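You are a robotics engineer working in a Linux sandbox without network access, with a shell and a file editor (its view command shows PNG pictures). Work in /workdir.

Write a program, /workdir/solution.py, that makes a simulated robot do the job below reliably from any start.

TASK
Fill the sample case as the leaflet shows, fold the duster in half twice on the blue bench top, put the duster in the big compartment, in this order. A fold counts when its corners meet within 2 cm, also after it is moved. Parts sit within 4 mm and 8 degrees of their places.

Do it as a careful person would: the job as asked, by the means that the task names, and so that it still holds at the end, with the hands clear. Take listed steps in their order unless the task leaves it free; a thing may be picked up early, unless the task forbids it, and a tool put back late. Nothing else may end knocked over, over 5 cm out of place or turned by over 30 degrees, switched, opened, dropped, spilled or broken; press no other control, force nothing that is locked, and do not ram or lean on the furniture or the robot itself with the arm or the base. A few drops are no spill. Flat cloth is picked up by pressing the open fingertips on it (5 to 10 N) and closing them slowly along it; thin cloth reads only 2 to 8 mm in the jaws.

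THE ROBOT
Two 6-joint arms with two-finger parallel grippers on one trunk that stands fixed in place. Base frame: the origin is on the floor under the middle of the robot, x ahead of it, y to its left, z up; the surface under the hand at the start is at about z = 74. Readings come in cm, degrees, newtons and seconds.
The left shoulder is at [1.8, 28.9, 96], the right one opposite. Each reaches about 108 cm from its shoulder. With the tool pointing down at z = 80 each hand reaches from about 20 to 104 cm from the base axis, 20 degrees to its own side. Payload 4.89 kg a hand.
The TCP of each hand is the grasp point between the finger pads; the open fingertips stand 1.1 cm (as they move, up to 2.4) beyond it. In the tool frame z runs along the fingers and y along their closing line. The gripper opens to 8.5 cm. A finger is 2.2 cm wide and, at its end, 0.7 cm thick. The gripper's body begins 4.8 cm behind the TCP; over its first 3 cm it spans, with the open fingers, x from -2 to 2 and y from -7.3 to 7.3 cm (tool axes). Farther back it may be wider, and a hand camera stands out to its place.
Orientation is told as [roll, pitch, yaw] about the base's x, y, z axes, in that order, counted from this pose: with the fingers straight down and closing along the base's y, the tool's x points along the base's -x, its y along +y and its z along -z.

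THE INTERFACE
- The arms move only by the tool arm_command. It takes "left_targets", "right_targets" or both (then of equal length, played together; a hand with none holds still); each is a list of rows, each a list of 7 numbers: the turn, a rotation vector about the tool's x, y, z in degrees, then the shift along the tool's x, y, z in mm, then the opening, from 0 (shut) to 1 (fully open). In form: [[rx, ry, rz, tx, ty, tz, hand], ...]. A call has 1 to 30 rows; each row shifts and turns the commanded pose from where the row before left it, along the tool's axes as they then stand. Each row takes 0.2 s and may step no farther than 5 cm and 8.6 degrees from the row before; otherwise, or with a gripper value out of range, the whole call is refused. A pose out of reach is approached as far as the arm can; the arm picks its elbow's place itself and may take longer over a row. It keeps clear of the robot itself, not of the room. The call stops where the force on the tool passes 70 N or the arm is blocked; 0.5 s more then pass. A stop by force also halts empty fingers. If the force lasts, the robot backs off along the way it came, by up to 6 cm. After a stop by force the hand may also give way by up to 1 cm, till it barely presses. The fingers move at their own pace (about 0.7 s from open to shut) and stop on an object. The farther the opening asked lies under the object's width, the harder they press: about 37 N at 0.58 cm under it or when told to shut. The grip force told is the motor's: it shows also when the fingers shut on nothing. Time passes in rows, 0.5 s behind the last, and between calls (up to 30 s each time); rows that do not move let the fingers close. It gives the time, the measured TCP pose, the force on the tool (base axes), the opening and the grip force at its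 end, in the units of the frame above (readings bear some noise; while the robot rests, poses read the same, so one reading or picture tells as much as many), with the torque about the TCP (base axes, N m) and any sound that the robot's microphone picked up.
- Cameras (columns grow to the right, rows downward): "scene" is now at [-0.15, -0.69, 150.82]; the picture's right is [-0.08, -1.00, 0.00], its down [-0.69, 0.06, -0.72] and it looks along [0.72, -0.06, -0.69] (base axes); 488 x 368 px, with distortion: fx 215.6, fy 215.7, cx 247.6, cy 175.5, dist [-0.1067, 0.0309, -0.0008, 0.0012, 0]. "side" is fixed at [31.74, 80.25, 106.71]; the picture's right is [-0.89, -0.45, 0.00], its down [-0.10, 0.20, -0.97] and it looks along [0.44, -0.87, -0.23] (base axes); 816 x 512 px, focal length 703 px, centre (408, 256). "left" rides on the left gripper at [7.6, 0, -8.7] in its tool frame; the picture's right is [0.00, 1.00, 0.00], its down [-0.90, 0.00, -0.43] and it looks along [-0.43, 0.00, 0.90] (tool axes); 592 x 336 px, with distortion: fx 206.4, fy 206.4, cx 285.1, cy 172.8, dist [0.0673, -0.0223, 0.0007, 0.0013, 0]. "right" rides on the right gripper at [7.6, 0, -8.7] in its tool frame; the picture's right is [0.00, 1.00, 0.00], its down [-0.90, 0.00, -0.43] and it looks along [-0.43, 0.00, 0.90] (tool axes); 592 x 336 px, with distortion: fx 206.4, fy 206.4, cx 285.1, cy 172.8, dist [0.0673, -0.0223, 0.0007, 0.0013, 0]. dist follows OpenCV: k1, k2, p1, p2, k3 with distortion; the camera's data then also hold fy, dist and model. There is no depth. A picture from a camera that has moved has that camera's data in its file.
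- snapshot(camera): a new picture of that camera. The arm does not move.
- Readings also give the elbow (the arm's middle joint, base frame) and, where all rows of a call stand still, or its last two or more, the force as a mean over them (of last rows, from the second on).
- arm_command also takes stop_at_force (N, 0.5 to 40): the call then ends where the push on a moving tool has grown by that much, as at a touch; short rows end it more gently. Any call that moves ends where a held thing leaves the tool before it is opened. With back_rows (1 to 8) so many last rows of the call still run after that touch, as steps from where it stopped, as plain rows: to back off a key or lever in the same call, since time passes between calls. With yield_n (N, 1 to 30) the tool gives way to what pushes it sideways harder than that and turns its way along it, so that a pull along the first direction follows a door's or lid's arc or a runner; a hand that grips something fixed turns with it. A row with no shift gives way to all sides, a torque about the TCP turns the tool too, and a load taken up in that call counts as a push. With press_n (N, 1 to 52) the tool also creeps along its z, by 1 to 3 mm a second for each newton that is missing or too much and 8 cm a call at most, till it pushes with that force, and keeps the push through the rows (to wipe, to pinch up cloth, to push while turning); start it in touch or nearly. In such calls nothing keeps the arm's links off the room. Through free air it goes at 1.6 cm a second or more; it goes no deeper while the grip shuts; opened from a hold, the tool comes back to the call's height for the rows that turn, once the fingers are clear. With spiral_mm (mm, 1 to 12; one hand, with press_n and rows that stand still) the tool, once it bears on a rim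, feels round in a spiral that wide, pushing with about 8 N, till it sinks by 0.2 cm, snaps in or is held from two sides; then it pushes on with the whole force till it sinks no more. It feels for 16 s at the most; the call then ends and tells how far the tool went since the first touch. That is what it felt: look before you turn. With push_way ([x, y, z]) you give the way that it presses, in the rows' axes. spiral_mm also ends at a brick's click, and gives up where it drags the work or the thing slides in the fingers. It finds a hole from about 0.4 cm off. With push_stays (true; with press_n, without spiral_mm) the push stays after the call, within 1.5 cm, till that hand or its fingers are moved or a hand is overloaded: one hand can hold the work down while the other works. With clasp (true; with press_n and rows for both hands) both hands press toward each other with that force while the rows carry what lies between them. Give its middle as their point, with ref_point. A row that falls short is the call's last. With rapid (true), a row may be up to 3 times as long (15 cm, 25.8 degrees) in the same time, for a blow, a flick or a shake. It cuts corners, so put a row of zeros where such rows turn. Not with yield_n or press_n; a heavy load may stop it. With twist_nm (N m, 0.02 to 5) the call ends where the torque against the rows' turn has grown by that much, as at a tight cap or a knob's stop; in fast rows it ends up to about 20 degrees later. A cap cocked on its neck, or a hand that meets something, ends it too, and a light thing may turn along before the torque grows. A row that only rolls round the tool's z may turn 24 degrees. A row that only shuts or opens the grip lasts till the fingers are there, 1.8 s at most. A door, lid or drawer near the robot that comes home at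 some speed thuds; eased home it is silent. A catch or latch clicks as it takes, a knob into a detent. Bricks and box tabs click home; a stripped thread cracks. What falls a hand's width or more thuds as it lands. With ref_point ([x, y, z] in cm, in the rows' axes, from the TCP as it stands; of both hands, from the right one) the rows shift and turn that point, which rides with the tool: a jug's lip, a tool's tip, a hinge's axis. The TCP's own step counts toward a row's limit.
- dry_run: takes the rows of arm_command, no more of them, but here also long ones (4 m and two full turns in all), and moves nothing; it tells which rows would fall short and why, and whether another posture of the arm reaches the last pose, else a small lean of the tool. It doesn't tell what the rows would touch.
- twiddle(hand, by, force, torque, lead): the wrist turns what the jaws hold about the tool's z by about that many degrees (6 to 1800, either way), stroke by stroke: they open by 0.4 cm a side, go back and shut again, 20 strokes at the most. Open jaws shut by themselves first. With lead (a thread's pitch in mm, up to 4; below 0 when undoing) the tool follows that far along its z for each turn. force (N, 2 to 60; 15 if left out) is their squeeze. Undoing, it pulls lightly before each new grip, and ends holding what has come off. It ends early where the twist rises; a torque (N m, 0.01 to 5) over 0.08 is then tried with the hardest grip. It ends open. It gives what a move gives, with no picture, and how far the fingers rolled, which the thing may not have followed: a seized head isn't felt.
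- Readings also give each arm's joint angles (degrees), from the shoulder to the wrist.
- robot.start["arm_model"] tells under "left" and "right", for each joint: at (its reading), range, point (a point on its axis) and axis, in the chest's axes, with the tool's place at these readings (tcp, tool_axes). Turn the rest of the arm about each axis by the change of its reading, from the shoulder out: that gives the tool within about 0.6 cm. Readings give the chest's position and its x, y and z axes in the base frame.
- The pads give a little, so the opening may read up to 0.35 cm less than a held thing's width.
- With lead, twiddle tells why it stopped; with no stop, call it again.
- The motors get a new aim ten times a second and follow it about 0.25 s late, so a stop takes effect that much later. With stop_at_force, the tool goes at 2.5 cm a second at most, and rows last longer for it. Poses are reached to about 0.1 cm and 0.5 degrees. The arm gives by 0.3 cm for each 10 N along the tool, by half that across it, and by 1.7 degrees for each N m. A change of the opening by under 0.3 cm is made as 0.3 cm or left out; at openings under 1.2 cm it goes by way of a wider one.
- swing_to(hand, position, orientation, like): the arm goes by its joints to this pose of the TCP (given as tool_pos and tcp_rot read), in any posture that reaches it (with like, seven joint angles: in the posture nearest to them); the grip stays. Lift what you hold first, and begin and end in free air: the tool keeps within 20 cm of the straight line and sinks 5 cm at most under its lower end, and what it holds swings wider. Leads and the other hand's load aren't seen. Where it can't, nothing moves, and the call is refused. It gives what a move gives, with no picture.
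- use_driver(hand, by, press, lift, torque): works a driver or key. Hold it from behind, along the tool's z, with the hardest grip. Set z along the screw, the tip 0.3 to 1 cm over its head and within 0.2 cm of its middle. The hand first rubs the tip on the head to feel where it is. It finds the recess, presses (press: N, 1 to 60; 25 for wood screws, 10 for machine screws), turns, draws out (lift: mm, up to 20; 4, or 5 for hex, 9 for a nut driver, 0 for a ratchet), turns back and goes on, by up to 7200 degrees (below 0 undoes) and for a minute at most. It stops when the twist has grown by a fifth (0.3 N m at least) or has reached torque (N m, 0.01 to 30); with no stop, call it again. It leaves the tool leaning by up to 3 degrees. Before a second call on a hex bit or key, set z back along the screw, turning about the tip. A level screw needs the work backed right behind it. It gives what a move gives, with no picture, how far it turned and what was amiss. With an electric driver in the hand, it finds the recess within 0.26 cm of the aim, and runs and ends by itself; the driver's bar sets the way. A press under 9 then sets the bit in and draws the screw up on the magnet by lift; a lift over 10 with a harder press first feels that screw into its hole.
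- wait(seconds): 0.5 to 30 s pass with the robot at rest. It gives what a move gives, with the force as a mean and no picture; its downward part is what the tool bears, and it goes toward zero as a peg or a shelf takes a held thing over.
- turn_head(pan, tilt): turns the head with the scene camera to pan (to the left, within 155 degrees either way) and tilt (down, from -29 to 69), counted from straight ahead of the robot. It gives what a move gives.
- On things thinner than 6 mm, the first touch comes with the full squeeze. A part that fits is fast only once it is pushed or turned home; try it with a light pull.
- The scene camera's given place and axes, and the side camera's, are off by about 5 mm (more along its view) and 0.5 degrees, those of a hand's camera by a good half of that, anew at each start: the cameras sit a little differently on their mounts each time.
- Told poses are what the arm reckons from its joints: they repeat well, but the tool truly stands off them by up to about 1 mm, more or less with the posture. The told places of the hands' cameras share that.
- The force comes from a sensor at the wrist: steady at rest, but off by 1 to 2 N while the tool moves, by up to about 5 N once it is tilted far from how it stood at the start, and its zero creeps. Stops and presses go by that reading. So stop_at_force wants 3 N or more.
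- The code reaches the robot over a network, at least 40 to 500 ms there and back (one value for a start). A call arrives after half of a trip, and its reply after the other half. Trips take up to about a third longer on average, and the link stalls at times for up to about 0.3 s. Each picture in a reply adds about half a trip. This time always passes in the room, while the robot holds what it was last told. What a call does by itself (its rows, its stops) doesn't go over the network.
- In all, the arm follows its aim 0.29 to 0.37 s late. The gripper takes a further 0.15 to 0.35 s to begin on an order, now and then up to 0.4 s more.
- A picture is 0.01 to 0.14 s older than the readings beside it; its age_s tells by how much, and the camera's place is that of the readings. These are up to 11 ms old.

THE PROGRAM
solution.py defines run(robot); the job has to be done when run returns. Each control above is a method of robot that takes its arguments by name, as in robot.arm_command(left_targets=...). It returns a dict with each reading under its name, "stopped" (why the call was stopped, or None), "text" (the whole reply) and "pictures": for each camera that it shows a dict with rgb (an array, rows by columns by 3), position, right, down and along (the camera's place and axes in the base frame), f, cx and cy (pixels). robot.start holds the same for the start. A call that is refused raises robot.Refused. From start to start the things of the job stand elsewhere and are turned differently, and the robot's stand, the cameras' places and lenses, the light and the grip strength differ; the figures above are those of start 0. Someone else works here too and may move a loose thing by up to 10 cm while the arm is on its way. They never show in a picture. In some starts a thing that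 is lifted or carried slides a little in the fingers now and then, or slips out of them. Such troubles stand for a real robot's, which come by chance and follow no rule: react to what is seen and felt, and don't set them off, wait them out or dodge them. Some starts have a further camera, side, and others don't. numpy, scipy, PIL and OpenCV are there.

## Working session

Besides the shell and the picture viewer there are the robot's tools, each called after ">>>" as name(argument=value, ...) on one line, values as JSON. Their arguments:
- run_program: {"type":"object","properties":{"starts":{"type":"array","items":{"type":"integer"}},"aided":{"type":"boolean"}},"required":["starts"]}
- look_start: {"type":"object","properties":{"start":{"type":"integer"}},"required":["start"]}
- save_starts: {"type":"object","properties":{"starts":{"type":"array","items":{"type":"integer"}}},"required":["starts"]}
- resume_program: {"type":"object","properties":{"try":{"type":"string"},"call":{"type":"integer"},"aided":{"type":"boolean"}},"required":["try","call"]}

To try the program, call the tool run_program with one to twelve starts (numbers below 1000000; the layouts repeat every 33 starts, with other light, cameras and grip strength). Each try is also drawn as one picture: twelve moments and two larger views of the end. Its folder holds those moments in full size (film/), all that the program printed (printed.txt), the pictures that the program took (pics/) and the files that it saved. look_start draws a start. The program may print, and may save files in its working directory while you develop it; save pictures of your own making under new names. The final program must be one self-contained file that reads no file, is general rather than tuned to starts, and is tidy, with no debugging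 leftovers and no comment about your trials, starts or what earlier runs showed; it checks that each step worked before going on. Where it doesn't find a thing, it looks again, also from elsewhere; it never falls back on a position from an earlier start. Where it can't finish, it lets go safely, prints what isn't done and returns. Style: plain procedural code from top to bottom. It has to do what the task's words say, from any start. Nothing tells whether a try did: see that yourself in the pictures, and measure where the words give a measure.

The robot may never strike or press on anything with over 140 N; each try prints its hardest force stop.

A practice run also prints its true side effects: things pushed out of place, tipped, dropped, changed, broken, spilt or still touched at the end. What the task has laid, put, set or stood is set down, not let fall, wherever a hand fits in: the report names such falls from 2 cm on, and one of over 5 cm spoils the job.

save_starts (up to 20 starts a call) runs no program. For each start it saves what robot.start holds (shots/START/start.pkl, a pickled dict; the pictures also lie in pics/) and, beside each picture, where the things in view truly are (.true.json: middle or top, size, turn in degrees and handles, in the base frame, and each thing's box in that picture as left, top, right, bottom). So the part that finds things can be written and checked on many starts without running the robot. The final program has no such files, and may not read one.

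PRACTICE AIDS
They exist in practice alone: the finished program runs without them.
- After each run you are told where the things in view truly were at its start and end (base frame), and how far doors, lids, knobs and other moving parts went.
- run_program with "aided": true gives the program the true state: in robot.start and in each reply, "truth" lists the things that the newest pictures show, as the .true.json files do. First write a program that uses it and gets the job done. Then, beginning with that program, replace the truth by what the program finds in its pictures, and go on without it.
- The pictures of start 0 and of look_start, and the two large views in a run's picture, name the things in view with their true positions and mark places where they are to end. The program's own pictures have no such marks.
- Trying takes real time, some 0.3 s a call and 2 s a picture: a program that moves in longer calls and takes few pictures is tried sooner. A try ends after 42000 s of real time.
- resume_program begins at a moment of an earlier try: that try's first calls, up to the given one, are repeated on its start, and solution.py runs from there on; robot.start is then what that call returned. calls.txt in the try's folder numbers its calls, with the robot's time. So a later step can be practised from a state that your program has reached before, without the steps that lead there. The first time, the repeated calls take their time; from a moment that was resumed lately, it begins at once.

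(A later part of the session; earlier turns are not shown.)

```bash
cd /workdir; ls; wc -l dev/*.py; cat b.sh; cat dev/const.py dev/core.py
```

```text
__pycache__
b.sh
cv.py
cz.py
dev
mont.py
pics
raw.py
runs
shots
solution.py
start0
summ.py
tl.py
tmp
vw.py
   112 dev/base0.py
    45 dev/cl0.py
   373 dev/cloth.py
   309 dev/cloth_v1.py
   374 dev/cloth_v2.py
   105 dev/clsee.py
    74 dev/clsee_v1.py
    42 dev/const.py
   222 dev/core.py
   218 dev/core_v1.py
    31 dev/dbg.py
    16 dev/e1.py
    24 dev/e2.py
    39 dev/e3.py
    59 dev/e4.py
    27 dev/e5.py
    77 dev/fake.py
    12 dev/lay.py
     7 dev/m1.py
    49 dev/m2.py
    45 dev/m3.py
    47 dev/off.py
    97 dev/p1.py
   382 dev/parts.py
   321 dev/see.py
    16 dev/t1.py
    10 dev/t10.py
    15 dev/t11.py
    37 dev/t12.py
    30 dev/t13.py
    10 dev/t14.py
    13 dev/t15.py
     8 dev/t16.py
    22 dev/t2.py
    16 dev/t3.py
    14 dev/t4.py
     9 dev/t5.py
    25 dev/t6.py
    10 dev/t7.py
    34 dev/t8.py
    15 dev/t9.py
     8 dev/t_kin.py
  3399 total
#!/bin/bash
cd /workdir; cat dev/const.py dev/core.py dev/see.py dev/parts.py $(for f in "${@:1:$#-1}"; do echo dev/$f.py; done) dev/dbg.py dev/${@: -1}.py > solution.py; python3 -m py_compile solution.py && date
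import cv2
import numpy as np
from scipy.spatial.transform import Rotation

# Lengths are in cm and angles in degrees, all in the base frame.
HANDS = ('left', 'right')
SIDE = {'left': 1.0, 'right': -1.0}
OTHER = {'left': 'right', 'right': 'left'}
DOWN = np.diag([-1.0, 1.0, -1.0])
JAWS = 8.5
CAMERA = np.array([7.6, 0.0, -8.7])

# The heights of the bench top, of the pockets' floor and of the foam.
BENCH, FLOOR, FOAM = 74.0, 74.5, 75.3
# The heights of a held part's underside on its way and over its pocket.
CARRY, HOVER = 78.5, 77.4
# The parts in the leaflet's order: their width, length and height, and the middle of their pockets in the case's frame.
STICKS = ('red', 'orange', 'yellow', 'green', 'blue', 'purple', 'pink', 'white')
PARTS = STICKS + ('battery pack', 'remote')
SIZE = {**{name: (1.2, 8.0, 1.5) for name in STICKS}, 'battery pack': (3.0, 5.0, 2.2), 'remote': (3.4, 8.0, 1.7)}
PLACE = {**{name: (3.272 * (k - 3.5), 10.4) for k, name in enumerate(STICKS)},
         'battery pack': (9.93, -10.35), 'remote': (9.93, -1.12), 'duster': (-4.0, -6.0)}
PLAY = 0.15
DOME = 0.25
ON_ITS_SIDE = 1.32
DIP = 9.0
# Half sizes of the case, of its big compartment and of the battery's label.
CASE = np.array([14.5, 16.5])
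COMPARTMENT = np.array([9.78, 9.8])
LABEL = np.array([1.75, 1.15])
# The duster's side, the spacing of its outline's points, how much of it a pinch gathers, and how far it overhangs to be taken.
DUSTER = 30.0
STRIDE = 0.2
CELL = 0.12
BITE = 3.6
OVERHANG = 3.5
# Each thing's colour in full light, in a picture that is balanced on the bench top.
COLOUR = {'red': (262, 69, 62), 'orange': (290, 170, 66), 'yellow': (284, 264, 82), 'green': (74, 220, 110),
          'blue': (69, 152, 275), 'purple': (183, 102, 252), 'pink': (292, 194, 254), 'white': (283, 285, 287),
          'bench': (100, 147, 200)}

state = {}


# ---------------------------------------------------------------- geometry

def unit(v):
    v = np.asarray(v, float)
    return v / max(np.linalg.norm(v), 1e-9)


def heading(degrees):
    return np.array([np.cos(np.radians(degrees)), np.sin(np.radians(degrees))])


def bearing(v):
    return float(np.degrees(np.arctan2(v[1], v[0])))


def across(v):
    return np.array([-v[1], v[0]])


def wrap(angle, period=360.0):
    return (angle + period / 2) % period - period / 2


def pose(xy, z, yaw=0.0, lean=(0.0, 0.0)):
    """A tool pose: x, y, z, yaw, and the degrees by which the fingers lean toward +x and +y."""
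    return np.array([xy[0], xy[1], z, yaw, lean[0], lean[1]], float)


def axes(q):
    lean = Rotation.from_rotvec([q[5], -q[4], 0.0], degrees=True)
    return (lean * Rotation.from_euler('z', q[3], degrees=True)).as_matrix() @ DOWN


def pose_of(position, R):
    lean = unit(R[:2, 2]) * np.degrees(np.arccos(np.clip(-R[2, 2], -1, 1)))
    upright = axes(pose((0, 0), 0, 0, lean)) @ DOWN
    return pose(position, position[2], bearing(-(upright.T @ R)[:, 0]), lean)


def shoulder(hand):
    return np.array([6.0, 42.0 * SIDE[hand], 96.0])


def posture(hand, q):
    """The arm's span from shoulder to wrist, the bearing of its plane, and its last three joint angles."""
    R = axes(q)
    wrist = q[:3] - 24.2 * R[:, 2] - shoulder(hand)
    offset = -13.4 * SIDE[hand]
    plane = bearing(wrist) - np.degrees(np.arcsin(np.clip(offset / np.hypot(*wrist[:2]), -1, 1)))
    normal = np.append(across(heading(plane)), 0.0)
    link = unit(np.cross(R[:, 2], normal))
    reach = wrist - 10.0 * link - offset * normal
    span = np.linalg.norm(reach)
    forearm = np.arccos(reach[2] / span) + np.arccos(np.clip((span ** 2 + 39.2 ** 2 - 42.5 ** 2) / (78.4 * span), -1, 1))
    pitch = np.degrees(forearm + np.arctan2(link[2], link[:2] @ heading(plane)))
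    bend = np.degrees(np.arccos(np.clip(R[:, 2] @ normal, -1, 1)))
    roll = np.degrees(np.arctan2(R[:, 1] @ link, -R[:, 0] @ link))
    return span, plane, pitch, bend, roll


def reachable(hand, q, most=80.6):
    span, _, pitch, bend, roll = posture(hand, q)
    return 20.0 < span < most and 0.0 < pitch < 268.0 and 20.0 < bend < 160.0 and abs(roll) < 160.0


def unwound(hand, q):
    """The same pose with its yaw counted so that the wrist gets there without meeting its stop."""
    q = q.copy()
    _, plane, _, _, roll = posture(hand, q)
    q[3] = plane - roll + wrap(q[3] - plane + roll)
    return q


# ---------------------------------------------------------------- moving

def call(name, **arguments):
    reply = getattr(state['robot'], name)(**arguments)
    state['now'] = {**state['now'], **reply}
    return reply


def where(hand):
    R = Rotation.from_euler('xyz', state['now'][hand + '_tcp_rot'], degrees=True).as_matrix() @ DOWN
    return unwound(hand, pose_of(state['now'][hand + '_tool_pos'], R))


def gap(hand):
    return state['now'][hand + '_finger_gap']


def row(a, b, opening):
    Ra = axes(a)
    turn = Rotation.from_matrix(Ra.T @ axes(b)).as_rotvec(degrees=True)
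    return [float(v) for v in (*turn, *(Ra.T @ (b[:3] - a[:3]) * 10), np.clip(opening / JAWS, 0, 1))]


def move(paths, opening=None, step=4.8, **options):
    """Takes each hand of paths through its list of poses, the hands in step. Returns why it stopped, if it did."""
    if opening is not None:
        state['opening'].update({hand: opening for hand in paths})
    last = {hand: where(hand) for hand in paths}
    rows = {hand: [] for hand in paths}
    for goals in zip(*paths.values()):
        goals = {hand: unwound(hand, q) for hand, q in zip(paths, goals)}
        count = 1
        for hand, q in goals.items():
            way = np.linspace(last[hand], q, 5)
            turn = 4 * max(np.linalg.norm(row(a, b, 0)[:3]) for a, b in zip(way, way[1:]))
            count = max(count, int(np.ceil(max(np.linalg.norm(q[:3] - last[hand][:3]) / step, turn / 8.1))))
        for hand, q in goals.items():
            way = np.linspace(last[hand], q, count + 1)
            rows[hand] += [row(a, b, state['opening'][hand]) for a, b in zip(way, way[1:])]
        last = goals
    for first in range(0, len(next(iter(rows.values()))), 30):
        reply = call('arm_command', **{hand + '_targets': rows[hand][first:first + 30] for hand in rows}, **options)
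        if reply['stopped']:
            return reply['stopped']
    return None


def go(hand, *path, **options):
    return move({hand: path}, **options)


def jaws(hands, *openings, **options):
    """Works the fingers through these openings while the hands stay."""
    for hand in hands:
        state['opening'][hand] = openings[-1]
    rows = [[0.0] * 6 + [float(np.clip(o / JAWS, 0, 1))] for o in openings]
    return call('arm_command', **{hand + '_targets': rows for hand in hands}, **options)['stopped']


def shifted(q, dx=0.0, dy=0.0, dz=0.0):
    return q + [dx, dy, dz, 0, 0, 0]


def drawn_back(q, distance):
    return shifted(q, *(-distance * axes(q)[:, 2]))


def at_height(q, z):
    return pose(q, z, q[3], q[4:])


def leaning(hand, xy, z, yaw, least=0.0):
    """The pose at this place that leans outward just as far as the arm's reach asks."""
    outward = unit(np.asarray(xy[:2]) - shoulder(hand)[:2])
    for lean in np.arange(least, 56.0, 2.5):
        q = pose(xy, z, yaw, outward * lean)
        if reachable(hand, q):
            break
    return q


def finger_length(opening):
    """How far the fingertips stand beyond the TCP."""
    return np.sqrt(5.715 ** 2 - (opening / 2 - 0.6) ** 2) - 3.285


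def tips_at(xy, z, yaw, opening, pitch=0.0, roll=0.0):
    """The pose with the fingertips' middle over xy and their lowest corner at z."""
    q = pose(xy, z, yaw, heading(yaw) * pitch + heading(yaw + 90) * roll)
    R = axes(q)
    q[:3] -= finger_length(opening) * R[:, 2]
    q[2] += 1.1 * abs(R[2, 0]) + (opening / 2 + 0.7) * abs(R[2, 1])
    return q


def viewing(hand, target, yaw, distance, aside=0.0, least=0):
    """A pose from which the hand's camera sees the target clear of the fingers, or None."""
    for pitch in range(least, 46, 5):
        q = pose(target, target[2], yaw, heading(yaw) * pitch)
        q[:3] -= axes(q) @ (CAMERA + distance * unit([-0.18, 0, 1]) + [0, aside, 0])
        if reachable(hand, q) and q[2] > 82 and (q[:3] + axes(q) @ CAMERA)[0] < 100:
            return q
    return None


def travel(hand, *path, **options):
    """Takes an empty hand along a path, first up and clear of the things on the bench."""
    q = where(hand)
    return go(hand, *([at_height(q, 85)] if q[2] < 84 else []), *path, **options)


def park(hand):
    rest = pose((52, 57 * SIDE[hand]), 100)
    if np.linalg.norm(where(hand)[:3] - rest[:3]) > 1:
        travel(hand, at_height(where(hand), max(where(hand)[2], 90)), rest)


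# ---------------------------------------------------------------- seeing

def project(picture, points):
    """Pixels of points in a picture; far outside it for points that the camera does not face."""
    rel = np.asarray(points, float) - picture['position']
    depth = rel @ picture['along']
    x, y = (rel @ picture[k] / np.maximum(depth, 1e-3) for k in ('right', 'down'))
    r2 = x * x + y * y
    k1, k2, p1, p2, k3 = picture.get('dist', (0, 0, 0, 0, 0))
    radial = 1 + r2 * (k1 + r2 * (k2 + r2 * k3))
    u = (x * radial + 2 * p1 * x * y + p2 * (r2 + 2 * x * x)) * picture['f'] + picture['cx']
    v = (y * radial + 2 * p2 * x * y + p1 * (r2 + 2 * y * y)) * picture.get('fy', picture['f']) + picture['cy']
    return np.where(((depth > 0.5) & (r2 < 3.2))[..., None], np.stack([u, v], -1), -1e4)


def unproject(picture, pixels, z):
    """Where the rays through these pixels meet the level z."""
    K = np.array([[picture['f'], 0, picture['cx']], [0, picture.get('fy', picture['f']), picture['cy']], [0, 0, 1.0]])
    flat = cv2.undistortPointsIter(np.asarray(pixels, float).reshape(-1, 1, 2), K,
                                   np.asarray(picture.get('dist', np.zeros(5)), float), None, None,
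                                   (cv2.TERM_CRITERIA_COUNT, 20, 0)).reshape(-1, 2)
    rays = flat[:, :1] * picture['right'] + flat[:, 1:] * picture['down'] + picture['along']
    return (picture['position'] + rays * ((z - picture['position'][2]) / np.minimum(rays[:, 2:], -1e-3)))[:, :2]


def plan_view(picture, image, origin, size, cell, z):
    """An image from this picture's camera, redrawn on the level z: x runs down the rows, y along the columns."""
    x, y = np.meshgrid(*(origin[k] + cell * np.arange(int(size[k] / cell)) for k in (0, 1)), indexing='ij')
    uv = project(picture, np.stack([x, y, np.full_like(x, z)], -1)).astype(np.float32)
    return cv2.remap(image, uv[..., 0], uv[..., 1], cv2.INTER_LINEAR, borderValue=0)
```

```bash
cd /workdir; cat dev/cloth.py
```

```text
# ---------------------------------------------------------------- holding the duster
# The duster is worked beside the case. It is taken by its faces where it overhangs the bench's front edge.
# A swing is the angle by which the fingers point down, a slant that by which they point toward the other hand.
# A grip is the fingertips' x and y in a frame that rides with the cloth, the slant, and the camera's side (1 is outward).

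def lane(hand, out):
    """The y that lies this far out from the case on this hand's side."""
    return SIDE[hand] * ((placed(state['case'], rectangle(CASE))[:, 1] * SIDE[hand]).max() + out)


def behind_edge(back, y):
    return np.array([state['front'] + back, y, 0.0])


def measure_bench():
    """Picks the side of the case that both hands reach better, finds the bench's front edge, and trues the head's camera."""
    outer = 'left' if lane('left', 0) < -lane('right', 4) else 'right'
    y = lane(outer, 15)
    park(OTHER[outer])
    travel(outer, viewing(outer, np.array([62, y, BENCH]), 0, 36))
    state.update(outer=outer, front=bench_front(look(outer), y))
    park(outer)
    picture = look('scene')
    case, _, share = fit_case([picture], state['case'], empty_pockets(), 0.01)
    shift = [state['front'] - bench_front(picture, y, state['front'], 2.5), (state['case'][1] - case[1]) * (share > 0.4), 0]
    log('head', np.array(shift), share, state['case'] - case)
    state['error']['scene'][:3] += [np.dot(picture[k], shift) for k in ('right', 'down', 'along')]
    state['floor'] = cv2.dilate(np.maximum(yellow_map(look('scene'))[0], 0), np.ones((5, 41)))
    state['floor'][int((state['front'] - 41) / CELL):] = 0


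def overhang_at(y):
    """How far the duster seems to overhang the bench here, as the head's camera sees it."""
    yellow, origin = yellow_map(look('scene'))
    columns = abs(origin[1] + CELL * np.arange(yellow.shape[1]) - y) < 20
    rows = (yellow - state['floor'] > 30)[:, columns].sum(1) > 4
    return state['front'] - origin[0] - CELL * rows.argmax() if rows.any() else None


def cloth_view(hand, xy, distance, pitch=0):
    """The duster's outline as the hand's camera sees it, looking at this place. None if it sees none."""
    park(OTHER[hand])
    views = [viewing(hand, raised(xy[:2], BENCH), 0, distance, -SIDE[hand] * aside, pitch) for aside in (0, 8, 16, 24)]
    q = min((q for q in views if q is not None), key=lambda q: max(q[4], 5), default=None)
    if q is None:
        return None
    travel(hand, q, opening=JAWS)
    outline = cloth_outline(look(hand))
    rep('look', hand)
    return outline


def fingertips(hand):
    q = where(hand)
    return q[:3] + finger_length(gap(hand)) * axes(q)[:, 2]


def holds(hands):
    return all(gap(hand) > 0.04 for hand in hands)


def clamp(hand, tip, swing, slant, camera, turn=0.0, opening=0.0):
    """The pose for holding cloth by its faces with the lower fingertip here, as near these angles as the arm reaches."""
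    level = axes(pose((0, 0), 0, -90 * SIDE[hand] * camera, (90, 0)))
    changes = [(change, more) for change in range(-36, 25, 3) for more in range(0, 46, 5)]
    for change, more in sorted(changes, key=lambda option: abs(option[0]) + 3 * option[1]) + [(0, 0)]:
        swung = Rotation.from_euler('zyz', [-SIDE[hand] * (slant + more), swing + change, turn], degrees=True).as_matrix()
        q = pose_of(tip + swung @ (-finger_length(opening), 0, opening / 2), swung @ level)
        if reachable(hand, q, 80.0):
            break
    return q


def gather(sides, first, last, **options):
    """Takes the jaws slowly from one opening to the other, while the finger on the given side of each tool's y stays."""
    openings = [first, *np.linspace(first, last, 9), last]
    lagging = np.array([first, first, *openings[:-1]])
    steps = list(zip(-5 * np.diff(lagging), -10 * np.diff(finger_length(lagging)), np.array(openings) / JAWS))
    state['opening'].update({hand: last for hand in sides})
    call('arm_command', **{hand + '_targets': [[0, 0, 0, 0, float(side * y), float(z), float(opening)] for y, z, opening in steps]
                           for hand, side in sides.items()}, **options)


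def lower_fingers(hands):
    return {hand: -np.sign(axes(where(hand))[2, 1]) for hand in hands}


def pinch(hand, outline):
    """Presses the open fingers down at the cloth's rim, if it can some way along from a corner, and shuts them along it."""
    corners = cloth_corners(outline)
    sides = [(corner['index'] + way * int(9 / STRIDE)) % len(outline) for corner in corners
             for way, run in zip((1, -1), corner['runs']) if squareness(corner) > 0.7 and run > 12]
    rims = {*sides, *cv2.convexHull(np.float32(outline), returnPoints=False).ravel(), *range(0, len(outline), 15)}
    merit = {k: min([5.0] + [np.linalg.norm(outline[k] - corner['tip']) for corner in corners]) + (k in sides) + np.random.rand()
             for k in rims if outline[k, 0] > state['front'] + 3 and (abs(within(state['case'], outline[k])) > CASE + 3).any()}
    for k in sorted(merit, key=merit.get, reverse=True):
        inward = across(unit(outline[(k + 8) % len(outline)] - outline[k - 8]))
        if cv2.pointPolygonTest(np.float32(outline), tuple(np.float32(outline[k] - 3 * inward)), True) > -2.5:
            continue
        for pitch in (0, 10, -10, 20, -20):
            q = tips_at(outline[k] + inward * BITE / 2, BENCH, wrap(bearing(inward) - 90, 180), BITE, pitch)
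            if workable(hand, q) and workable(hand, shifted(q, *(inward * BITE / 2))):
                park(OTHER[hand])
                travel(hand, shifted(q, dz=9), shifted(q, dz=0.6), opening=BITE)
                gather({hand: np.sign(axes(q)[:2, 1] @ inward)}, BITE, 0.0, press_n=7, push_way=[float(-v) for v in axes(q)[2]])
                go(hand, shifted(where(hand), dz=5), step=3.0)
                rep('pinched', hand); log('   side', k in sides)
                if gap(hand) > 0.16:
                    return True
                release([hand])
                return False
    return False


def slide(hand, start, goal):
    """Presses the open fingertips lightly on the cloth and slides it from one frame to the other."""
    q = shifted(tips_at(start, BENCH, wrap(start[2], 360), 8.0), dz=0.9)
    change = np.array([*(goal - start)[:2], 0, wrap(goal[2] - start[2]), 0, 0])
    travel(hand, shifted(q, dz=5), q, opening=8.0)
    shares = np.linspace(0, 1, int(max(np.linalg.norm(change[:2]) / 1.2, abs(change[3]) / 5)) + 2)
    go(hand, *[q] * 7, *(q + share * change for share in shares), press_n=4)
    rep('slid', hand)
    go(hand, shifted(where(hand), dz=5))


def take_edge(grasps):
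    """Scoops up what overhangs the bench and shuts the jaws on it. Each hand's grasp is its y, slant and camera's side."""
    paths = {hand: [clamp(hand, np.array([state['front'] - 0.3 - abs(np.sin(np.radians(slant))) + x, y, BENCH + z]), 30, slant, camera, 0, 6.5)
                    for x, z in ((-8, 6), (-8, -3), (-0.3, -4), (0, 0.2))] for hand, (y, slant, camera) in grasps.items()}
    if move({hand: path[:2] for hand, path in paths.items()}, 6.5) or move({hand: path[2:] for hand, path in paths.items()}, step=1.5):
        return False
    rep('scooped', *grasps)
    gather(lower_fingers(grasps), 6.5, 0.0)
    rep('taken', *grasps)
    return holds(grasps)


def held_pose(hand, grip, frame, height, swing):
    x, y, slant, camera = grip
    tip = raised(placed(frame, (x * heading(swing)[0], y)), BENCH + height - x * heading(swing)[1])
    return clamp(hand, tip, swing, slant, camera, frame[2])


def bring(grips, *steps, step=3.5, **options):
    """Takes the held cloth through these steps, each a frame, a height and a swing. Returns whether it is still held."""
    stopped = move({hand: [held_pose(hand, grip, *given) for given in steps] for hand, grip in grips.items()}, step=step, **options)
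    rep('brought', *grips)
    return not stopped and holds(grips)


def hang(grips, y, length):
    """Lifts the held cloth till it hangs free in front of the bench."""
    tips = np.mean([fingertips(hand) for hand in grips], 0)
    move({hand: [shifted(where(hand), dz=3)] for hand in grips})
    return bring(grips, (behind_edge((tips[0] - state['front']) / 2, (tips[1] + y) / 2), length * 0.8, 80),
                 (behind_edge(-6, y), length + 2, 90), step=4.5)


def pull_taut(grips, y, height, more):
    """Moves the hands apart till the hanging cloth pulls between them. Returns the grips with it just slack."""
    wider = {hand: (x, aside + SIDE[hand] * more / 2, *rest) for hand, (x, aside, *rest) in grips.items()}
    before = fingertips('left')[1] - fingertips('right')[1]
    bring(wider, (behind_edge(-6, y), height, 90), step=0.14, stop_at_force=3)
    more = fingertips('left')[1] - fingertips('right')[1] - before - 0.5
    log('   taut', before + more + 0.5, 'from', before)
    return {hand: (x, aside + SIDE[hand] * more / 2, *rest) for hand, (x, aside, *rest) in grips.items()}


def drape(grips, y, length, way):
    """Draws the hanging cloth back over the bench's edge, at first this way, till only its last bit overhangs."""
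    def comfortable(hand, back):
        q = held_pose(hand, grips[hand], behind_edge(back, y), 9, 90)
        return reachable(hand, q) and axes(q)[0, 2] < 0.6 and q[0] < 96

    most = next((back for back in range(34, 10, -1) if all(comfortable(hand, back) for hand in grips)), 10)
    steps = [(behind_edge(-7, y), 14, 90)]
    for _ in range(10):
        if not bring(grips, *steps, (behind_edge(min(way, most), y), 6 + max(way - most, 0) / 0.7, 90), step=3.5):
            return False
        overhang = overhang_at(y)
        if overhang is None:
            return False
        excess = overhang - OVERHANG
        rep('head'); log('   excess', way, excess)
        if -0.8 < excess < 0.8:
            return True
        if excess > 0:
            steps, way = [], way + excess + 0.4 * max(excess - 3, 0)
        elif hang(grips, y, length):
            steps, way = [(behind_edge(-7, y), 14, 90)], max(way + excess - 2, 3)
    return False


def release(hands):
    """Lowers the hands near to the bench and lets the cloth go."""
    if max(fingertips(hand)[2] for hand in hands) > BENCH + 4.5:
        move({hand: [shifted(where(hand), dz=BENCH + 3.5 - fingertips(hand)[2])] for hand in hands}, step=3.0)
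    jaws(hands, 4.5)
    move({hand: [drawn_back(where(hand), 8)] for hand in hands})
    rep('released', *hands)


def put_down():
    """Lays whatever the hands hold on the bench beside the case, and clears the hands."""
    hands = [hand for hand in HANDS if state['opening'][hand] == 0 and holds([hand])]
    for hand in HANDS:
        if hand not in hands:
            if where(hand)[2] < 82 and where(hand)[0] < state['front'] + 2:
                go(hand, shifted(where(hand), dx=-6), opening=4.5)
            park(hand)
            state['opening'][hand] = JAWS
    if hands:
        y = np.mean([fingertips(hand)[1] for hand in hands])
        half = np.ptp([fingertips(hand)[1] for hand in hands]) / 2
        grips = {hand: (0, SIDE[hand] * half, 20, -np.sign(SIDE[hand] * where(hand)[3])) for hand in hands}
        y = lane('left' if y > state['case'][1] else 'right', 19 if half else 14)
        bring(grips, (behind_edge(2, y), 28 if half else 38, 90), (behind_edge(14, y), 24, 90), (behind_edge(17, y), 6, 90))
        release(hands)
        for hand in hands:
            park(hand)


# ---------------------------------------------------------------- spreading the duster

def find_duster():
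    """The duster's outline, or None if it is not to be seen."""
    for hand, back, out in [(hand, back, out) for back, out in ((14, 16), (30, 0), (8, 35)) for hand in (state['side'], OTHER[state['side']])]:
        outline = cloth_view(hand, behind_edge(back, lane(hand, out)), 42)
        if outline is not None:
            state['side'] = 'left' if outline[:, 1].mean() > state['case'][1] else 'right'
            return outline
    return None


def take_tail(hand):
    """Takes the corner that overhangs the bench farthest. Returns how deep it lies in the jaws, or None."""
    tail = tail_of(cloth_outline(look('scene'), state['floor']))
    rep('head')
    if tail is None:
        return None
    depth, inward = state['front'] - tail['tip'][0] - 0.5, np.clip(wrap(tail['inward']), -30, 30)
    log('   tail', tail['tip'], 'angle', round(tail['angle']), 'inward', round(wrap(tail['inward'])), np.array(tail['runs']), 'depth', depth)
    grasp = (tail['tip'][1] + 0.7 * depth * np.tan(np.radians(inward)), 10 if hand == state['outer'] else 28, 1)
    return depth if depth > 1.5 and take_edge({hand: grasp}) else None


def spread(outline):
    """Gets hold of two neighbouring corners, each the lowest point of the hanging duster, and lays it out by them."""
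    first, second, outer = state['side'], OTHER[state['side']], state['outer']
    if not pinch(first, outline):
        return False
    camera, y = -np.sign(SIDE[first] * where(first)[3]), lane(outer, 14)
    grips = {first: (0, 0, 0 if first == outer else 30, camera)}
    state['side'] = outer
    depths = [take_tail(second) if hang({first: (0, 0, 0, camera)}, y, 38) and drape(grips, y, 38, 12) else None]
    if None in depths:
        return False

    half, y = np.clip(np.linalg.norm(fingertips(first) - fingertips(second)) / 2, 7, 14.5), lane(outer, 19)
    grips = {first: (0, SIDE[first] * half, 25, camera), second: (0, SIDE[second] * half, 40, 1)}
    log('   half', half)
    if not (hang(grips, y, 29) and drape(grips, y, 29, 12)):
        return False
    release([first])
    depths.append(take_tail(first))
    if None in depths:
        return False

    half = DUSTER / 2 - sum(depths) / np.sqrt(8) - (2.0 if VARIANT['taut'] else 1.0)
    grips = {hand: (0, SIDE[hand] * half, 40, 1) for hand in HANDS}
    if not (hang(grips, y, 29) and drape(pull_taut(grips, y, 31, 5.0) if VARIANT['taut'] else grips, y, 29, 17)):
        return False
    release(HANDS)
    return True


# ---------------------------------------------------------------- folding and stowing the duster

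def offer_edge(folds, y):
    """Slides the cloth till the edge by which it is to be taken overhangs the bench evenly. Returns that edge, or None."""
    hand = state['outer']
    for _ in range(5):
        outline = cloth_view(hand, behind_edge(6, y), 36, 10)
        edge = None if outline is None else box_end(outline, folds) if folds else near_edge(outline)
        log('   edge', *(edge or [None]))
        if edge is None:
            return None
        frame, length = edge
        overhangs = state['front'] - placed(frame, [(0, length / 2), (0, -length / 2)])[:, 0]
        if (abs(overhangs - OVERHANG - 0.1) < 0.8).all() and -1.5 < SIDE[hand] * (frame[1] - y) < 5:
            return edge
        inside = max(DUSTER / 2 if folds == 1 else 7.5, state['front'] + 3 - frame[0])
        goal = behind_edge(3, lane(hand, 19)) if abs(frame[2]) > 35 else behind_edge(-OVERHANG, y)
        slide(hand, np.array([*placed(frame, (inside, 0)), frame[2]]), goal + (inside, 0, 0))
    return None


def page_turn(spine, reach, places):
    """Steps for a held edge that turns over about a fold line, for these distances from it and these swings."""
    return [(np.array([*placed(spine, (x, 0)), spine[2]]), 0.9 + 0.3 * (reach - abs(x)) + 0.7 * np.sqrt(reach ** 2 - x ** 2), swing)
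            for x, swing in places]


def fold(folds):
    """Hangs the cloth by its near edge, lays the other half on the bench and brings the held edge over onto it."""
    y = lane(state['outer'], 13 if folds else 19)
    edge = offer_edge(folds, y)
    if edge is None:
        return False
    frame, length = edge
    if not take_edge({hand: (placed(frame, (3, SIDE[hand] * (length / 2 - 2.6)))[1], 20, 1) for hand in HANDS}):
        return False
    tips = {hand: within(frame, fingertips(hand)[:2]) for hand in HANDS}
    inset = np.mean([tip[0] for tip in tips.values()])
    grips = {hand: (x - inset, aside - 0.1 * SIDE[hand], 20 + SIDE[hand] * frame[2], 1) for hand, (x, aside) in tips.items()}
    reach = DUSTER / 2 - inset
    log('   grips', inset, *[np.array(g) for g in grips.values()])
    for _ in range(2):
        if not hang(grips, y, DUSTER - inset):
            return False
        if not folds and VARIANT['taut']:
            grips = pull_taut(grips, y, DUSTER - inset + 2, DUSTER - length + 1.0)
        if not (bring(grips, (behind_edge(-7, y), 17, 90)) and bring(grips, (behind_edge(19, y), reach - 0.5, 90), step=3.0)
                and bring(grips, *page_turn(behind_edge(17, y), reach, ((-3, 80), (-6, 72))), step=2.0)):
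            return False
        below = [nearest_corner(cloth_outline(look(hand)), placed(behind_edge(2, y), (0, SIDE[hand] * length / 2)), 6) for hand in HANDS]
        rep('below')
        log('   below', *[c and (np.round(c['tip'], 1).tolist(), round(c['angle']), round(squareness(c), 2)) for c in below])
        if all(corner is not None and abs(corner['angle'] - 90) < 25 for corner in below) and abs(edge_between(*below)[1] - length) < 2.5:
            frame = edge_between(*below)[0]
            spine = np.array([*placed(frame, (DUSTER / 2, 0)), frame[2]])
            steps = page_turn(spine, reach, ((3 - reach, 55), (0.8 - reach, 45), (-reach, 42)))
            if not bring(grips, *steps[:2], (steps[2][0], 1.0 + 0.3 * folds, 42), step=1.2):
                return False
            let_lie(HANDS)
            return True
    return False


def let_lie(hands):
    """Opens the jaws a little and draws the lower finger out from under the cloth."""
    gather(lower_fingers(hands), 0.0, 2.4)
    rep('opened', *hands)
    move({hand: [drawn_back(where(hand), 6)] for hand in hands}, step=1.0)
    rep('released', *hands)


def stow():
    """Takes the folded duster by its near edge and lays it in the big compartment."""
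    edge = offer_edge(2, lane(state['outer'], 13))
    if edge is None:
        return False
    frame = edge[0]
    middle = placed(state['case'], PLACE['duster'])
    hand = min(HANDS, key=lambda hand: np.linalg.norm(middle - shoulder(hand)[:2]))
    park(OTHER[hand])
    if not take_edge({hand: (placed(frame, (3, 0))[1], -SIDE[hand] * frame[2], 1)}):
        return False
    reach = DUSTER / 2 - within(frame, fingertips(hand)[:2])[0]
    turn = wrap(state['case'][2] + 10 * SIDE[hand], 90) - 10 * SIDE[hand]
    grips, far = {hand: (0, 0, 0, 1)}, np.array([*(middle + heading(turn) * DUSTER / 4), turn])

    def over(x, height, swing):
        return np.array([*placed(far, (x, 0)), turn]), height, swing

    if not (bring(grips, (behind_edge(0, frame[1]), 8, 45), (behind_edge(4, frame[1]), reach + 6, 70), over(-4, reach + 6, 70))
            and bring(grips, over(-4, reach + 1, 70), over(-0.7 * reach, 0.7 * reach + 1, 55), over(0.8 - reach, 4.5, 50),
                      over(-reach, 2.0, 50), step=1.5)):
        return False
    let_lie([hand])
    return True
```

```bash
cd /workdir; cat dev/clsee.py dev/dbg.py dev/m3.py dev/m1.py
```

```text
# ---------------------------------------------------------------- seeing the duster
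# A corner is a dict: its tip, the directions of its two edges, how far each runs straight, and its angle.

def bench_front(picture, y, near=60.0, doubt=10.0):
    """The x of the bench top's front edge."""
    blue = np.median(plan_view(picture, picture['colours'][..., 2], (near - doubt, y - 15), (2 * doubt, 30), 0.05, BENCH), 1)
    return near - doubt + 0.05 * (4 + np.argmax(blue[8:] - blue[:-8]))


def yellow_map(picture):
    """How yellow the bench and what is seen in front of it are, as a plan view, and that view's origin."""
    origin, colours = np.array([40.0, picture['position'][1] - 60]), picture['colours']
    yellow = plan_view(picture, colours[..., :2].min(-1) - colours[..., 2], origin, (75, 120), CELL, BENCH + 0.2)
    return cv2.GaussianBlur(yellow, (0, 0), 1), origin


def cloth_outline(picture, ground=0):
    """The duster's outline as it would lie on the bench, as points STRIDE apart with the cloth on their left, or None."""
    yellow, origin = yellow_map(picture)
    contours = cv2.findContours(np.uint8(yellow - ground > 30), cv2.RETR_EXTERNAL, cv2.CHAIN_APPROX_NONE)[0]
    outlines = [origin + CELL * contour[:, 0, ::-1] for contour in contours if cv2.contourArea(contour) * CELL ** 2 > 50]
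    outlines = [points for points in outlines if state['front'] - 8 < points[:, 0].mean() < 108]
    if not outlines:
        return None
    points = max(outlines, key=lambda points: cv2.contourArea(np.float32(points)))
    points = points[::int(np.sign(cv2.contourArea(np.float32(points), True)))]
    points = np.mean([np.roll(points, k, 0) for k in (-1, 0, 1)], 0)
    run = np.cumsum(np.linalg.norm(points - np.roll(points, 1, 0), axis=1))
    return np.stack([np.interp(np.arange(run[0], run[-1], STRIDE), run, points[:, k]) for k in (0, 1)], 1)


def straight_run(points):
    """The line that these points begin with: a point on it, its direction, and how long they keep to it."""
    count = 8
    while count < len(points) and abs((points[3:count] - points[3]) @ across(unit(points[count] - points[3]))).max() < 0.45:
        count += 1
    first = points[3:min(count, 28)]
    return first.mean(0), unit(first[len(first) // 2:].mean(0) - first[:len(first) // 2].mean(0)), count * STRIDE


def cloth_corners(outline):
    ahead, behind = (np.roll(outline, k, 0) - outline for k in (-10, 10))
    angles = np.degrees(np.arctan2(ahead[:, 0] * behind[:, 1] - ahead[:, 1] * behind[:, 0], (ahead * behind).sum(1))) % 360
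    corners = []
    for k in np.flatnonzero((angles < 135) & (angles <= np.min([np.roll(angles, k) for k in range(-6, 7)], 0))):
        around = np.roll(outline, -k, 0)
        (a, u, m), (b, v, n) = straight_run(around[:200]), straight_run(around[:-200:-1])
        tip = a + u * ((b - a) @ across(v)) / (u @ across(v) + 1e-9)
        tip = outline[k] + unit(tip - outline[k]) * min(np.linalg.norm(tip - outline[k]), 0.5)
        corners.append({'index': k, 'tip': tip, 'edges': (u, v), 'runs': (m, n), 'angle': (bearing(v) - bearing(u)) % 360,
                        'inward': bearing(u + v)})
    return corners


def squareness(corner):
    """How much a corner of the outline looks like one of the duster's own corners lying flat, up to 1."""
    return min(min(corner['runs']) / 6, 1) - max(abs(corner['angle'] - 90) - 8, 0) / 45


def tail_of(outline, direction=180):
    """The corner that sticks out farthest along this bearing, or None."""
    corners = [] if outline is None else cloth_corners(outline)
    return max(corners, key=lambda corner: corner['tip'] @ heading(direction) + 2 * squareness(corner), default=None)


def nearest_corner(outline, xy, radius):
    corners = [] if outline is None else [c for c in cloth_corners(outline) if np.linalg.norm(c['tip'] - xy) < radius]
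    return max(corners, key=lambda corner: squareness(corner) - np.linalg.norm(corner['tip'] - xy) / 5, default=None)


def edge_between(left, right):
    """The edge between two corners: the frame in its middle, with x pointing into the cloth, and its length."""
    chord = left['tip'] - right['tip']
    return np.array([*(right['tip'] + chord / 2), wrap(bearing(chord) - 90)]), np.linalg.norm(chord)


def near_edge(outline):
    """The whole side of the duster that lies straight and faces the robot best, or None."""
    corners = [corner for corner in cloth_corners(outline) if squareness(corner) > 0.2]
    edges = []
    for left in corners:
        for right in corners:
            frame, length = edge_between(left, right)
            between = np.roll(outline, -left['index'], 0)[:(right['index'] - left['index']) % len(outline) + 1]
            if -4 < length - DUSTER < 2 and abs(frame[2]) < 100 and abs(within(frame, between)[:, 0]).max() < 2.5:
                edges.append((frame, length))
    return min(edges, key=lambda edge: abs(wrap(edge[0][2])), default=None)


def boxed(outline):
    """The outline's bounding rectangle: its frame, with x along its length, its sides, and the share that is cloth."""
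    middle, sides, angle = cv2.minAreaRect(np.float32(outline))
    frame = np.array([*middle, angle + 90 * (sides[1] > sides[0])])
    return frame, np.sort(sides)[::-1], cv2.contourArea(np.float32(outline)) / np.prod(sides)


def box_end(outline, folds):
    """The near end of the folded duster, as an edge."""
    frame, sides, _ = boxed(outline)
    if folds == 2 and abs(wrap(frame[2], 180)) > 45:
        frame, sides = frame + (0, 0, 90), sides[::-1]
    frame[2] = wrap(frame[2], 180)
    return np.array([*placed(frame, (-sides[0] / 2, 0)), frame[2]]), sides[1]

import pickle, time, os
T0 = time.time()
def log(*a):
    with open('log.txt', 'a') as f:
        print(*[np.round(x, 2).tolist() if isinstance(x, (np.ndarray, float)) else x for x in a], file=f)
def truth(name):
    return [t for t in state['now'].get('truth') or [] if t['name'] == name]
def duster():
    t = truth('duster'); return t[0] if t else None
def tcorners():
    return np.array(duster()['own_corners'])
def rep(tag, *hands):
    st = state['now']; d = duster()
    log(tag, '#%d' % state.get('n', 0), 't', st['time_s'], 'real', int(time.time() - T0), *[x for h in hands for x in (h[0], np.round(where(h), 1), 'F', st[h + '_wrist_force'], 'gap', gap(h))], (st['stopped'] or '')[:20], d and (d['own_corners'], d['lies_open'], d.get('top_z')))
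_call = call
LIMIT = [900, 4000]
class OutOfTime(Exception): pass
def call(name, **kw):
    if state['now']['time_s'] > LIMIT[0] or time.time() - T0 > LIMIT[1]: raise OutOfTime()
    r = _call(name, **kw)
    state['n'] = state.get('n', 0) + 1
    if name == 'snapshot':
        pickle.dump({'pic': r['pictures'][kw['camera']], 'now': {k: v for k, v in state['now'].items() if k not in ('pictures', 'text', 'arm_model')}, 'error': {k: v.copy() for k, v in state['error'].items()}, 'front': state.get('front'), 'case': state['case']}, open('s%03d_%s.pkl' % (state['n'], kw['camera']), 'wb'))
    if r.get('stopped') and 'as much as was asked' not in r['stopped']: log('   stopped:', r['stopped'][:100].replace('the force on the tool changed by as much as was asked','touch').split(';')[0])
    return r
DEBUG = 0
def init(robot):
    state.update(robot=robot, now=dict(robot.start), case=None, parts={}, seated=set(), hindered=set(),
                 error={h: np.zeros(6) for h in (*HANDS, 'scene')}, gain={h: np.ones(3, np.float32) for h in (*HANDS, 'scene')})
    state['opening'] = {h: (robot.start[h + '_finger_gap'] if robot.start[h + '_grip_force'] < 5 else 0) for h in HANDS}

VARIANT = {}
def shaped(outline, folds):
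    frame, sides, share = boxed(outline)
    log('== box', folds, frame, sides, share)
    if not folds:
        return share * np.prod(sides) > 600 and near_edge(outline) is not None
    return abs(sides - (DUSTER / folds, DUSTER / 2)).max() < 3.5

def cloth_job(folds):
    tries = 0
    for attempt in range(30):
        put_down()
        outline = find_duster()
        log('== attempt', attempt, folds)
        if outline is None: return
        if tries > 1 or not shaped(outline, folds):
            folds = tries = 0
            log('== spread', spread(outline))
        elif folds < 2:
            ok = fold(folds); log('== fold', folds, ok)
            folds, tries = (folds + 1, 0) if ok else (folds, tries + 1)
        else:
            ok = stow(); log('== stow', ok); tries += 1
            if ok:
                cloth_view(hand_for(state['case'][1] + 8), placed(state['case'], PLACE['duster']), 30)
                return

def run(robot):
    init(robot)
    t0 = robot.start['time_s']
    LIMIT[:] = (t0 + 300, 6000) if t0 > 100 else (420, 4200)
    state['side'] = 'left'
    s = int(os.getcwd().split('start')[-1])
    k = [2, 4, 6, 7, 8, 9, 10, 16, 17, 18, 20, 25].index(s % 33)
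    VARIANT['taut'] = k % 2
    try:
        find_case()
        for hand in HANDS:
            calibrate(hand)
        measure_bench()
        log('zone', state['outer'], lane(state['outer'], 0), state['front'], [t['top'] for t in truth('blue bench top')], VARIANT)
        cloth_job(1 if t0 > 100 else 0)
    except OutOfTime:
        log('out of time')

def run(robot):
    init(robot)
    find_case()
    for hand in HANDS:
        calibrate(hand)
    log('left over', fill_case(), state['now']['time_s'], int(time.time() - T0))
```

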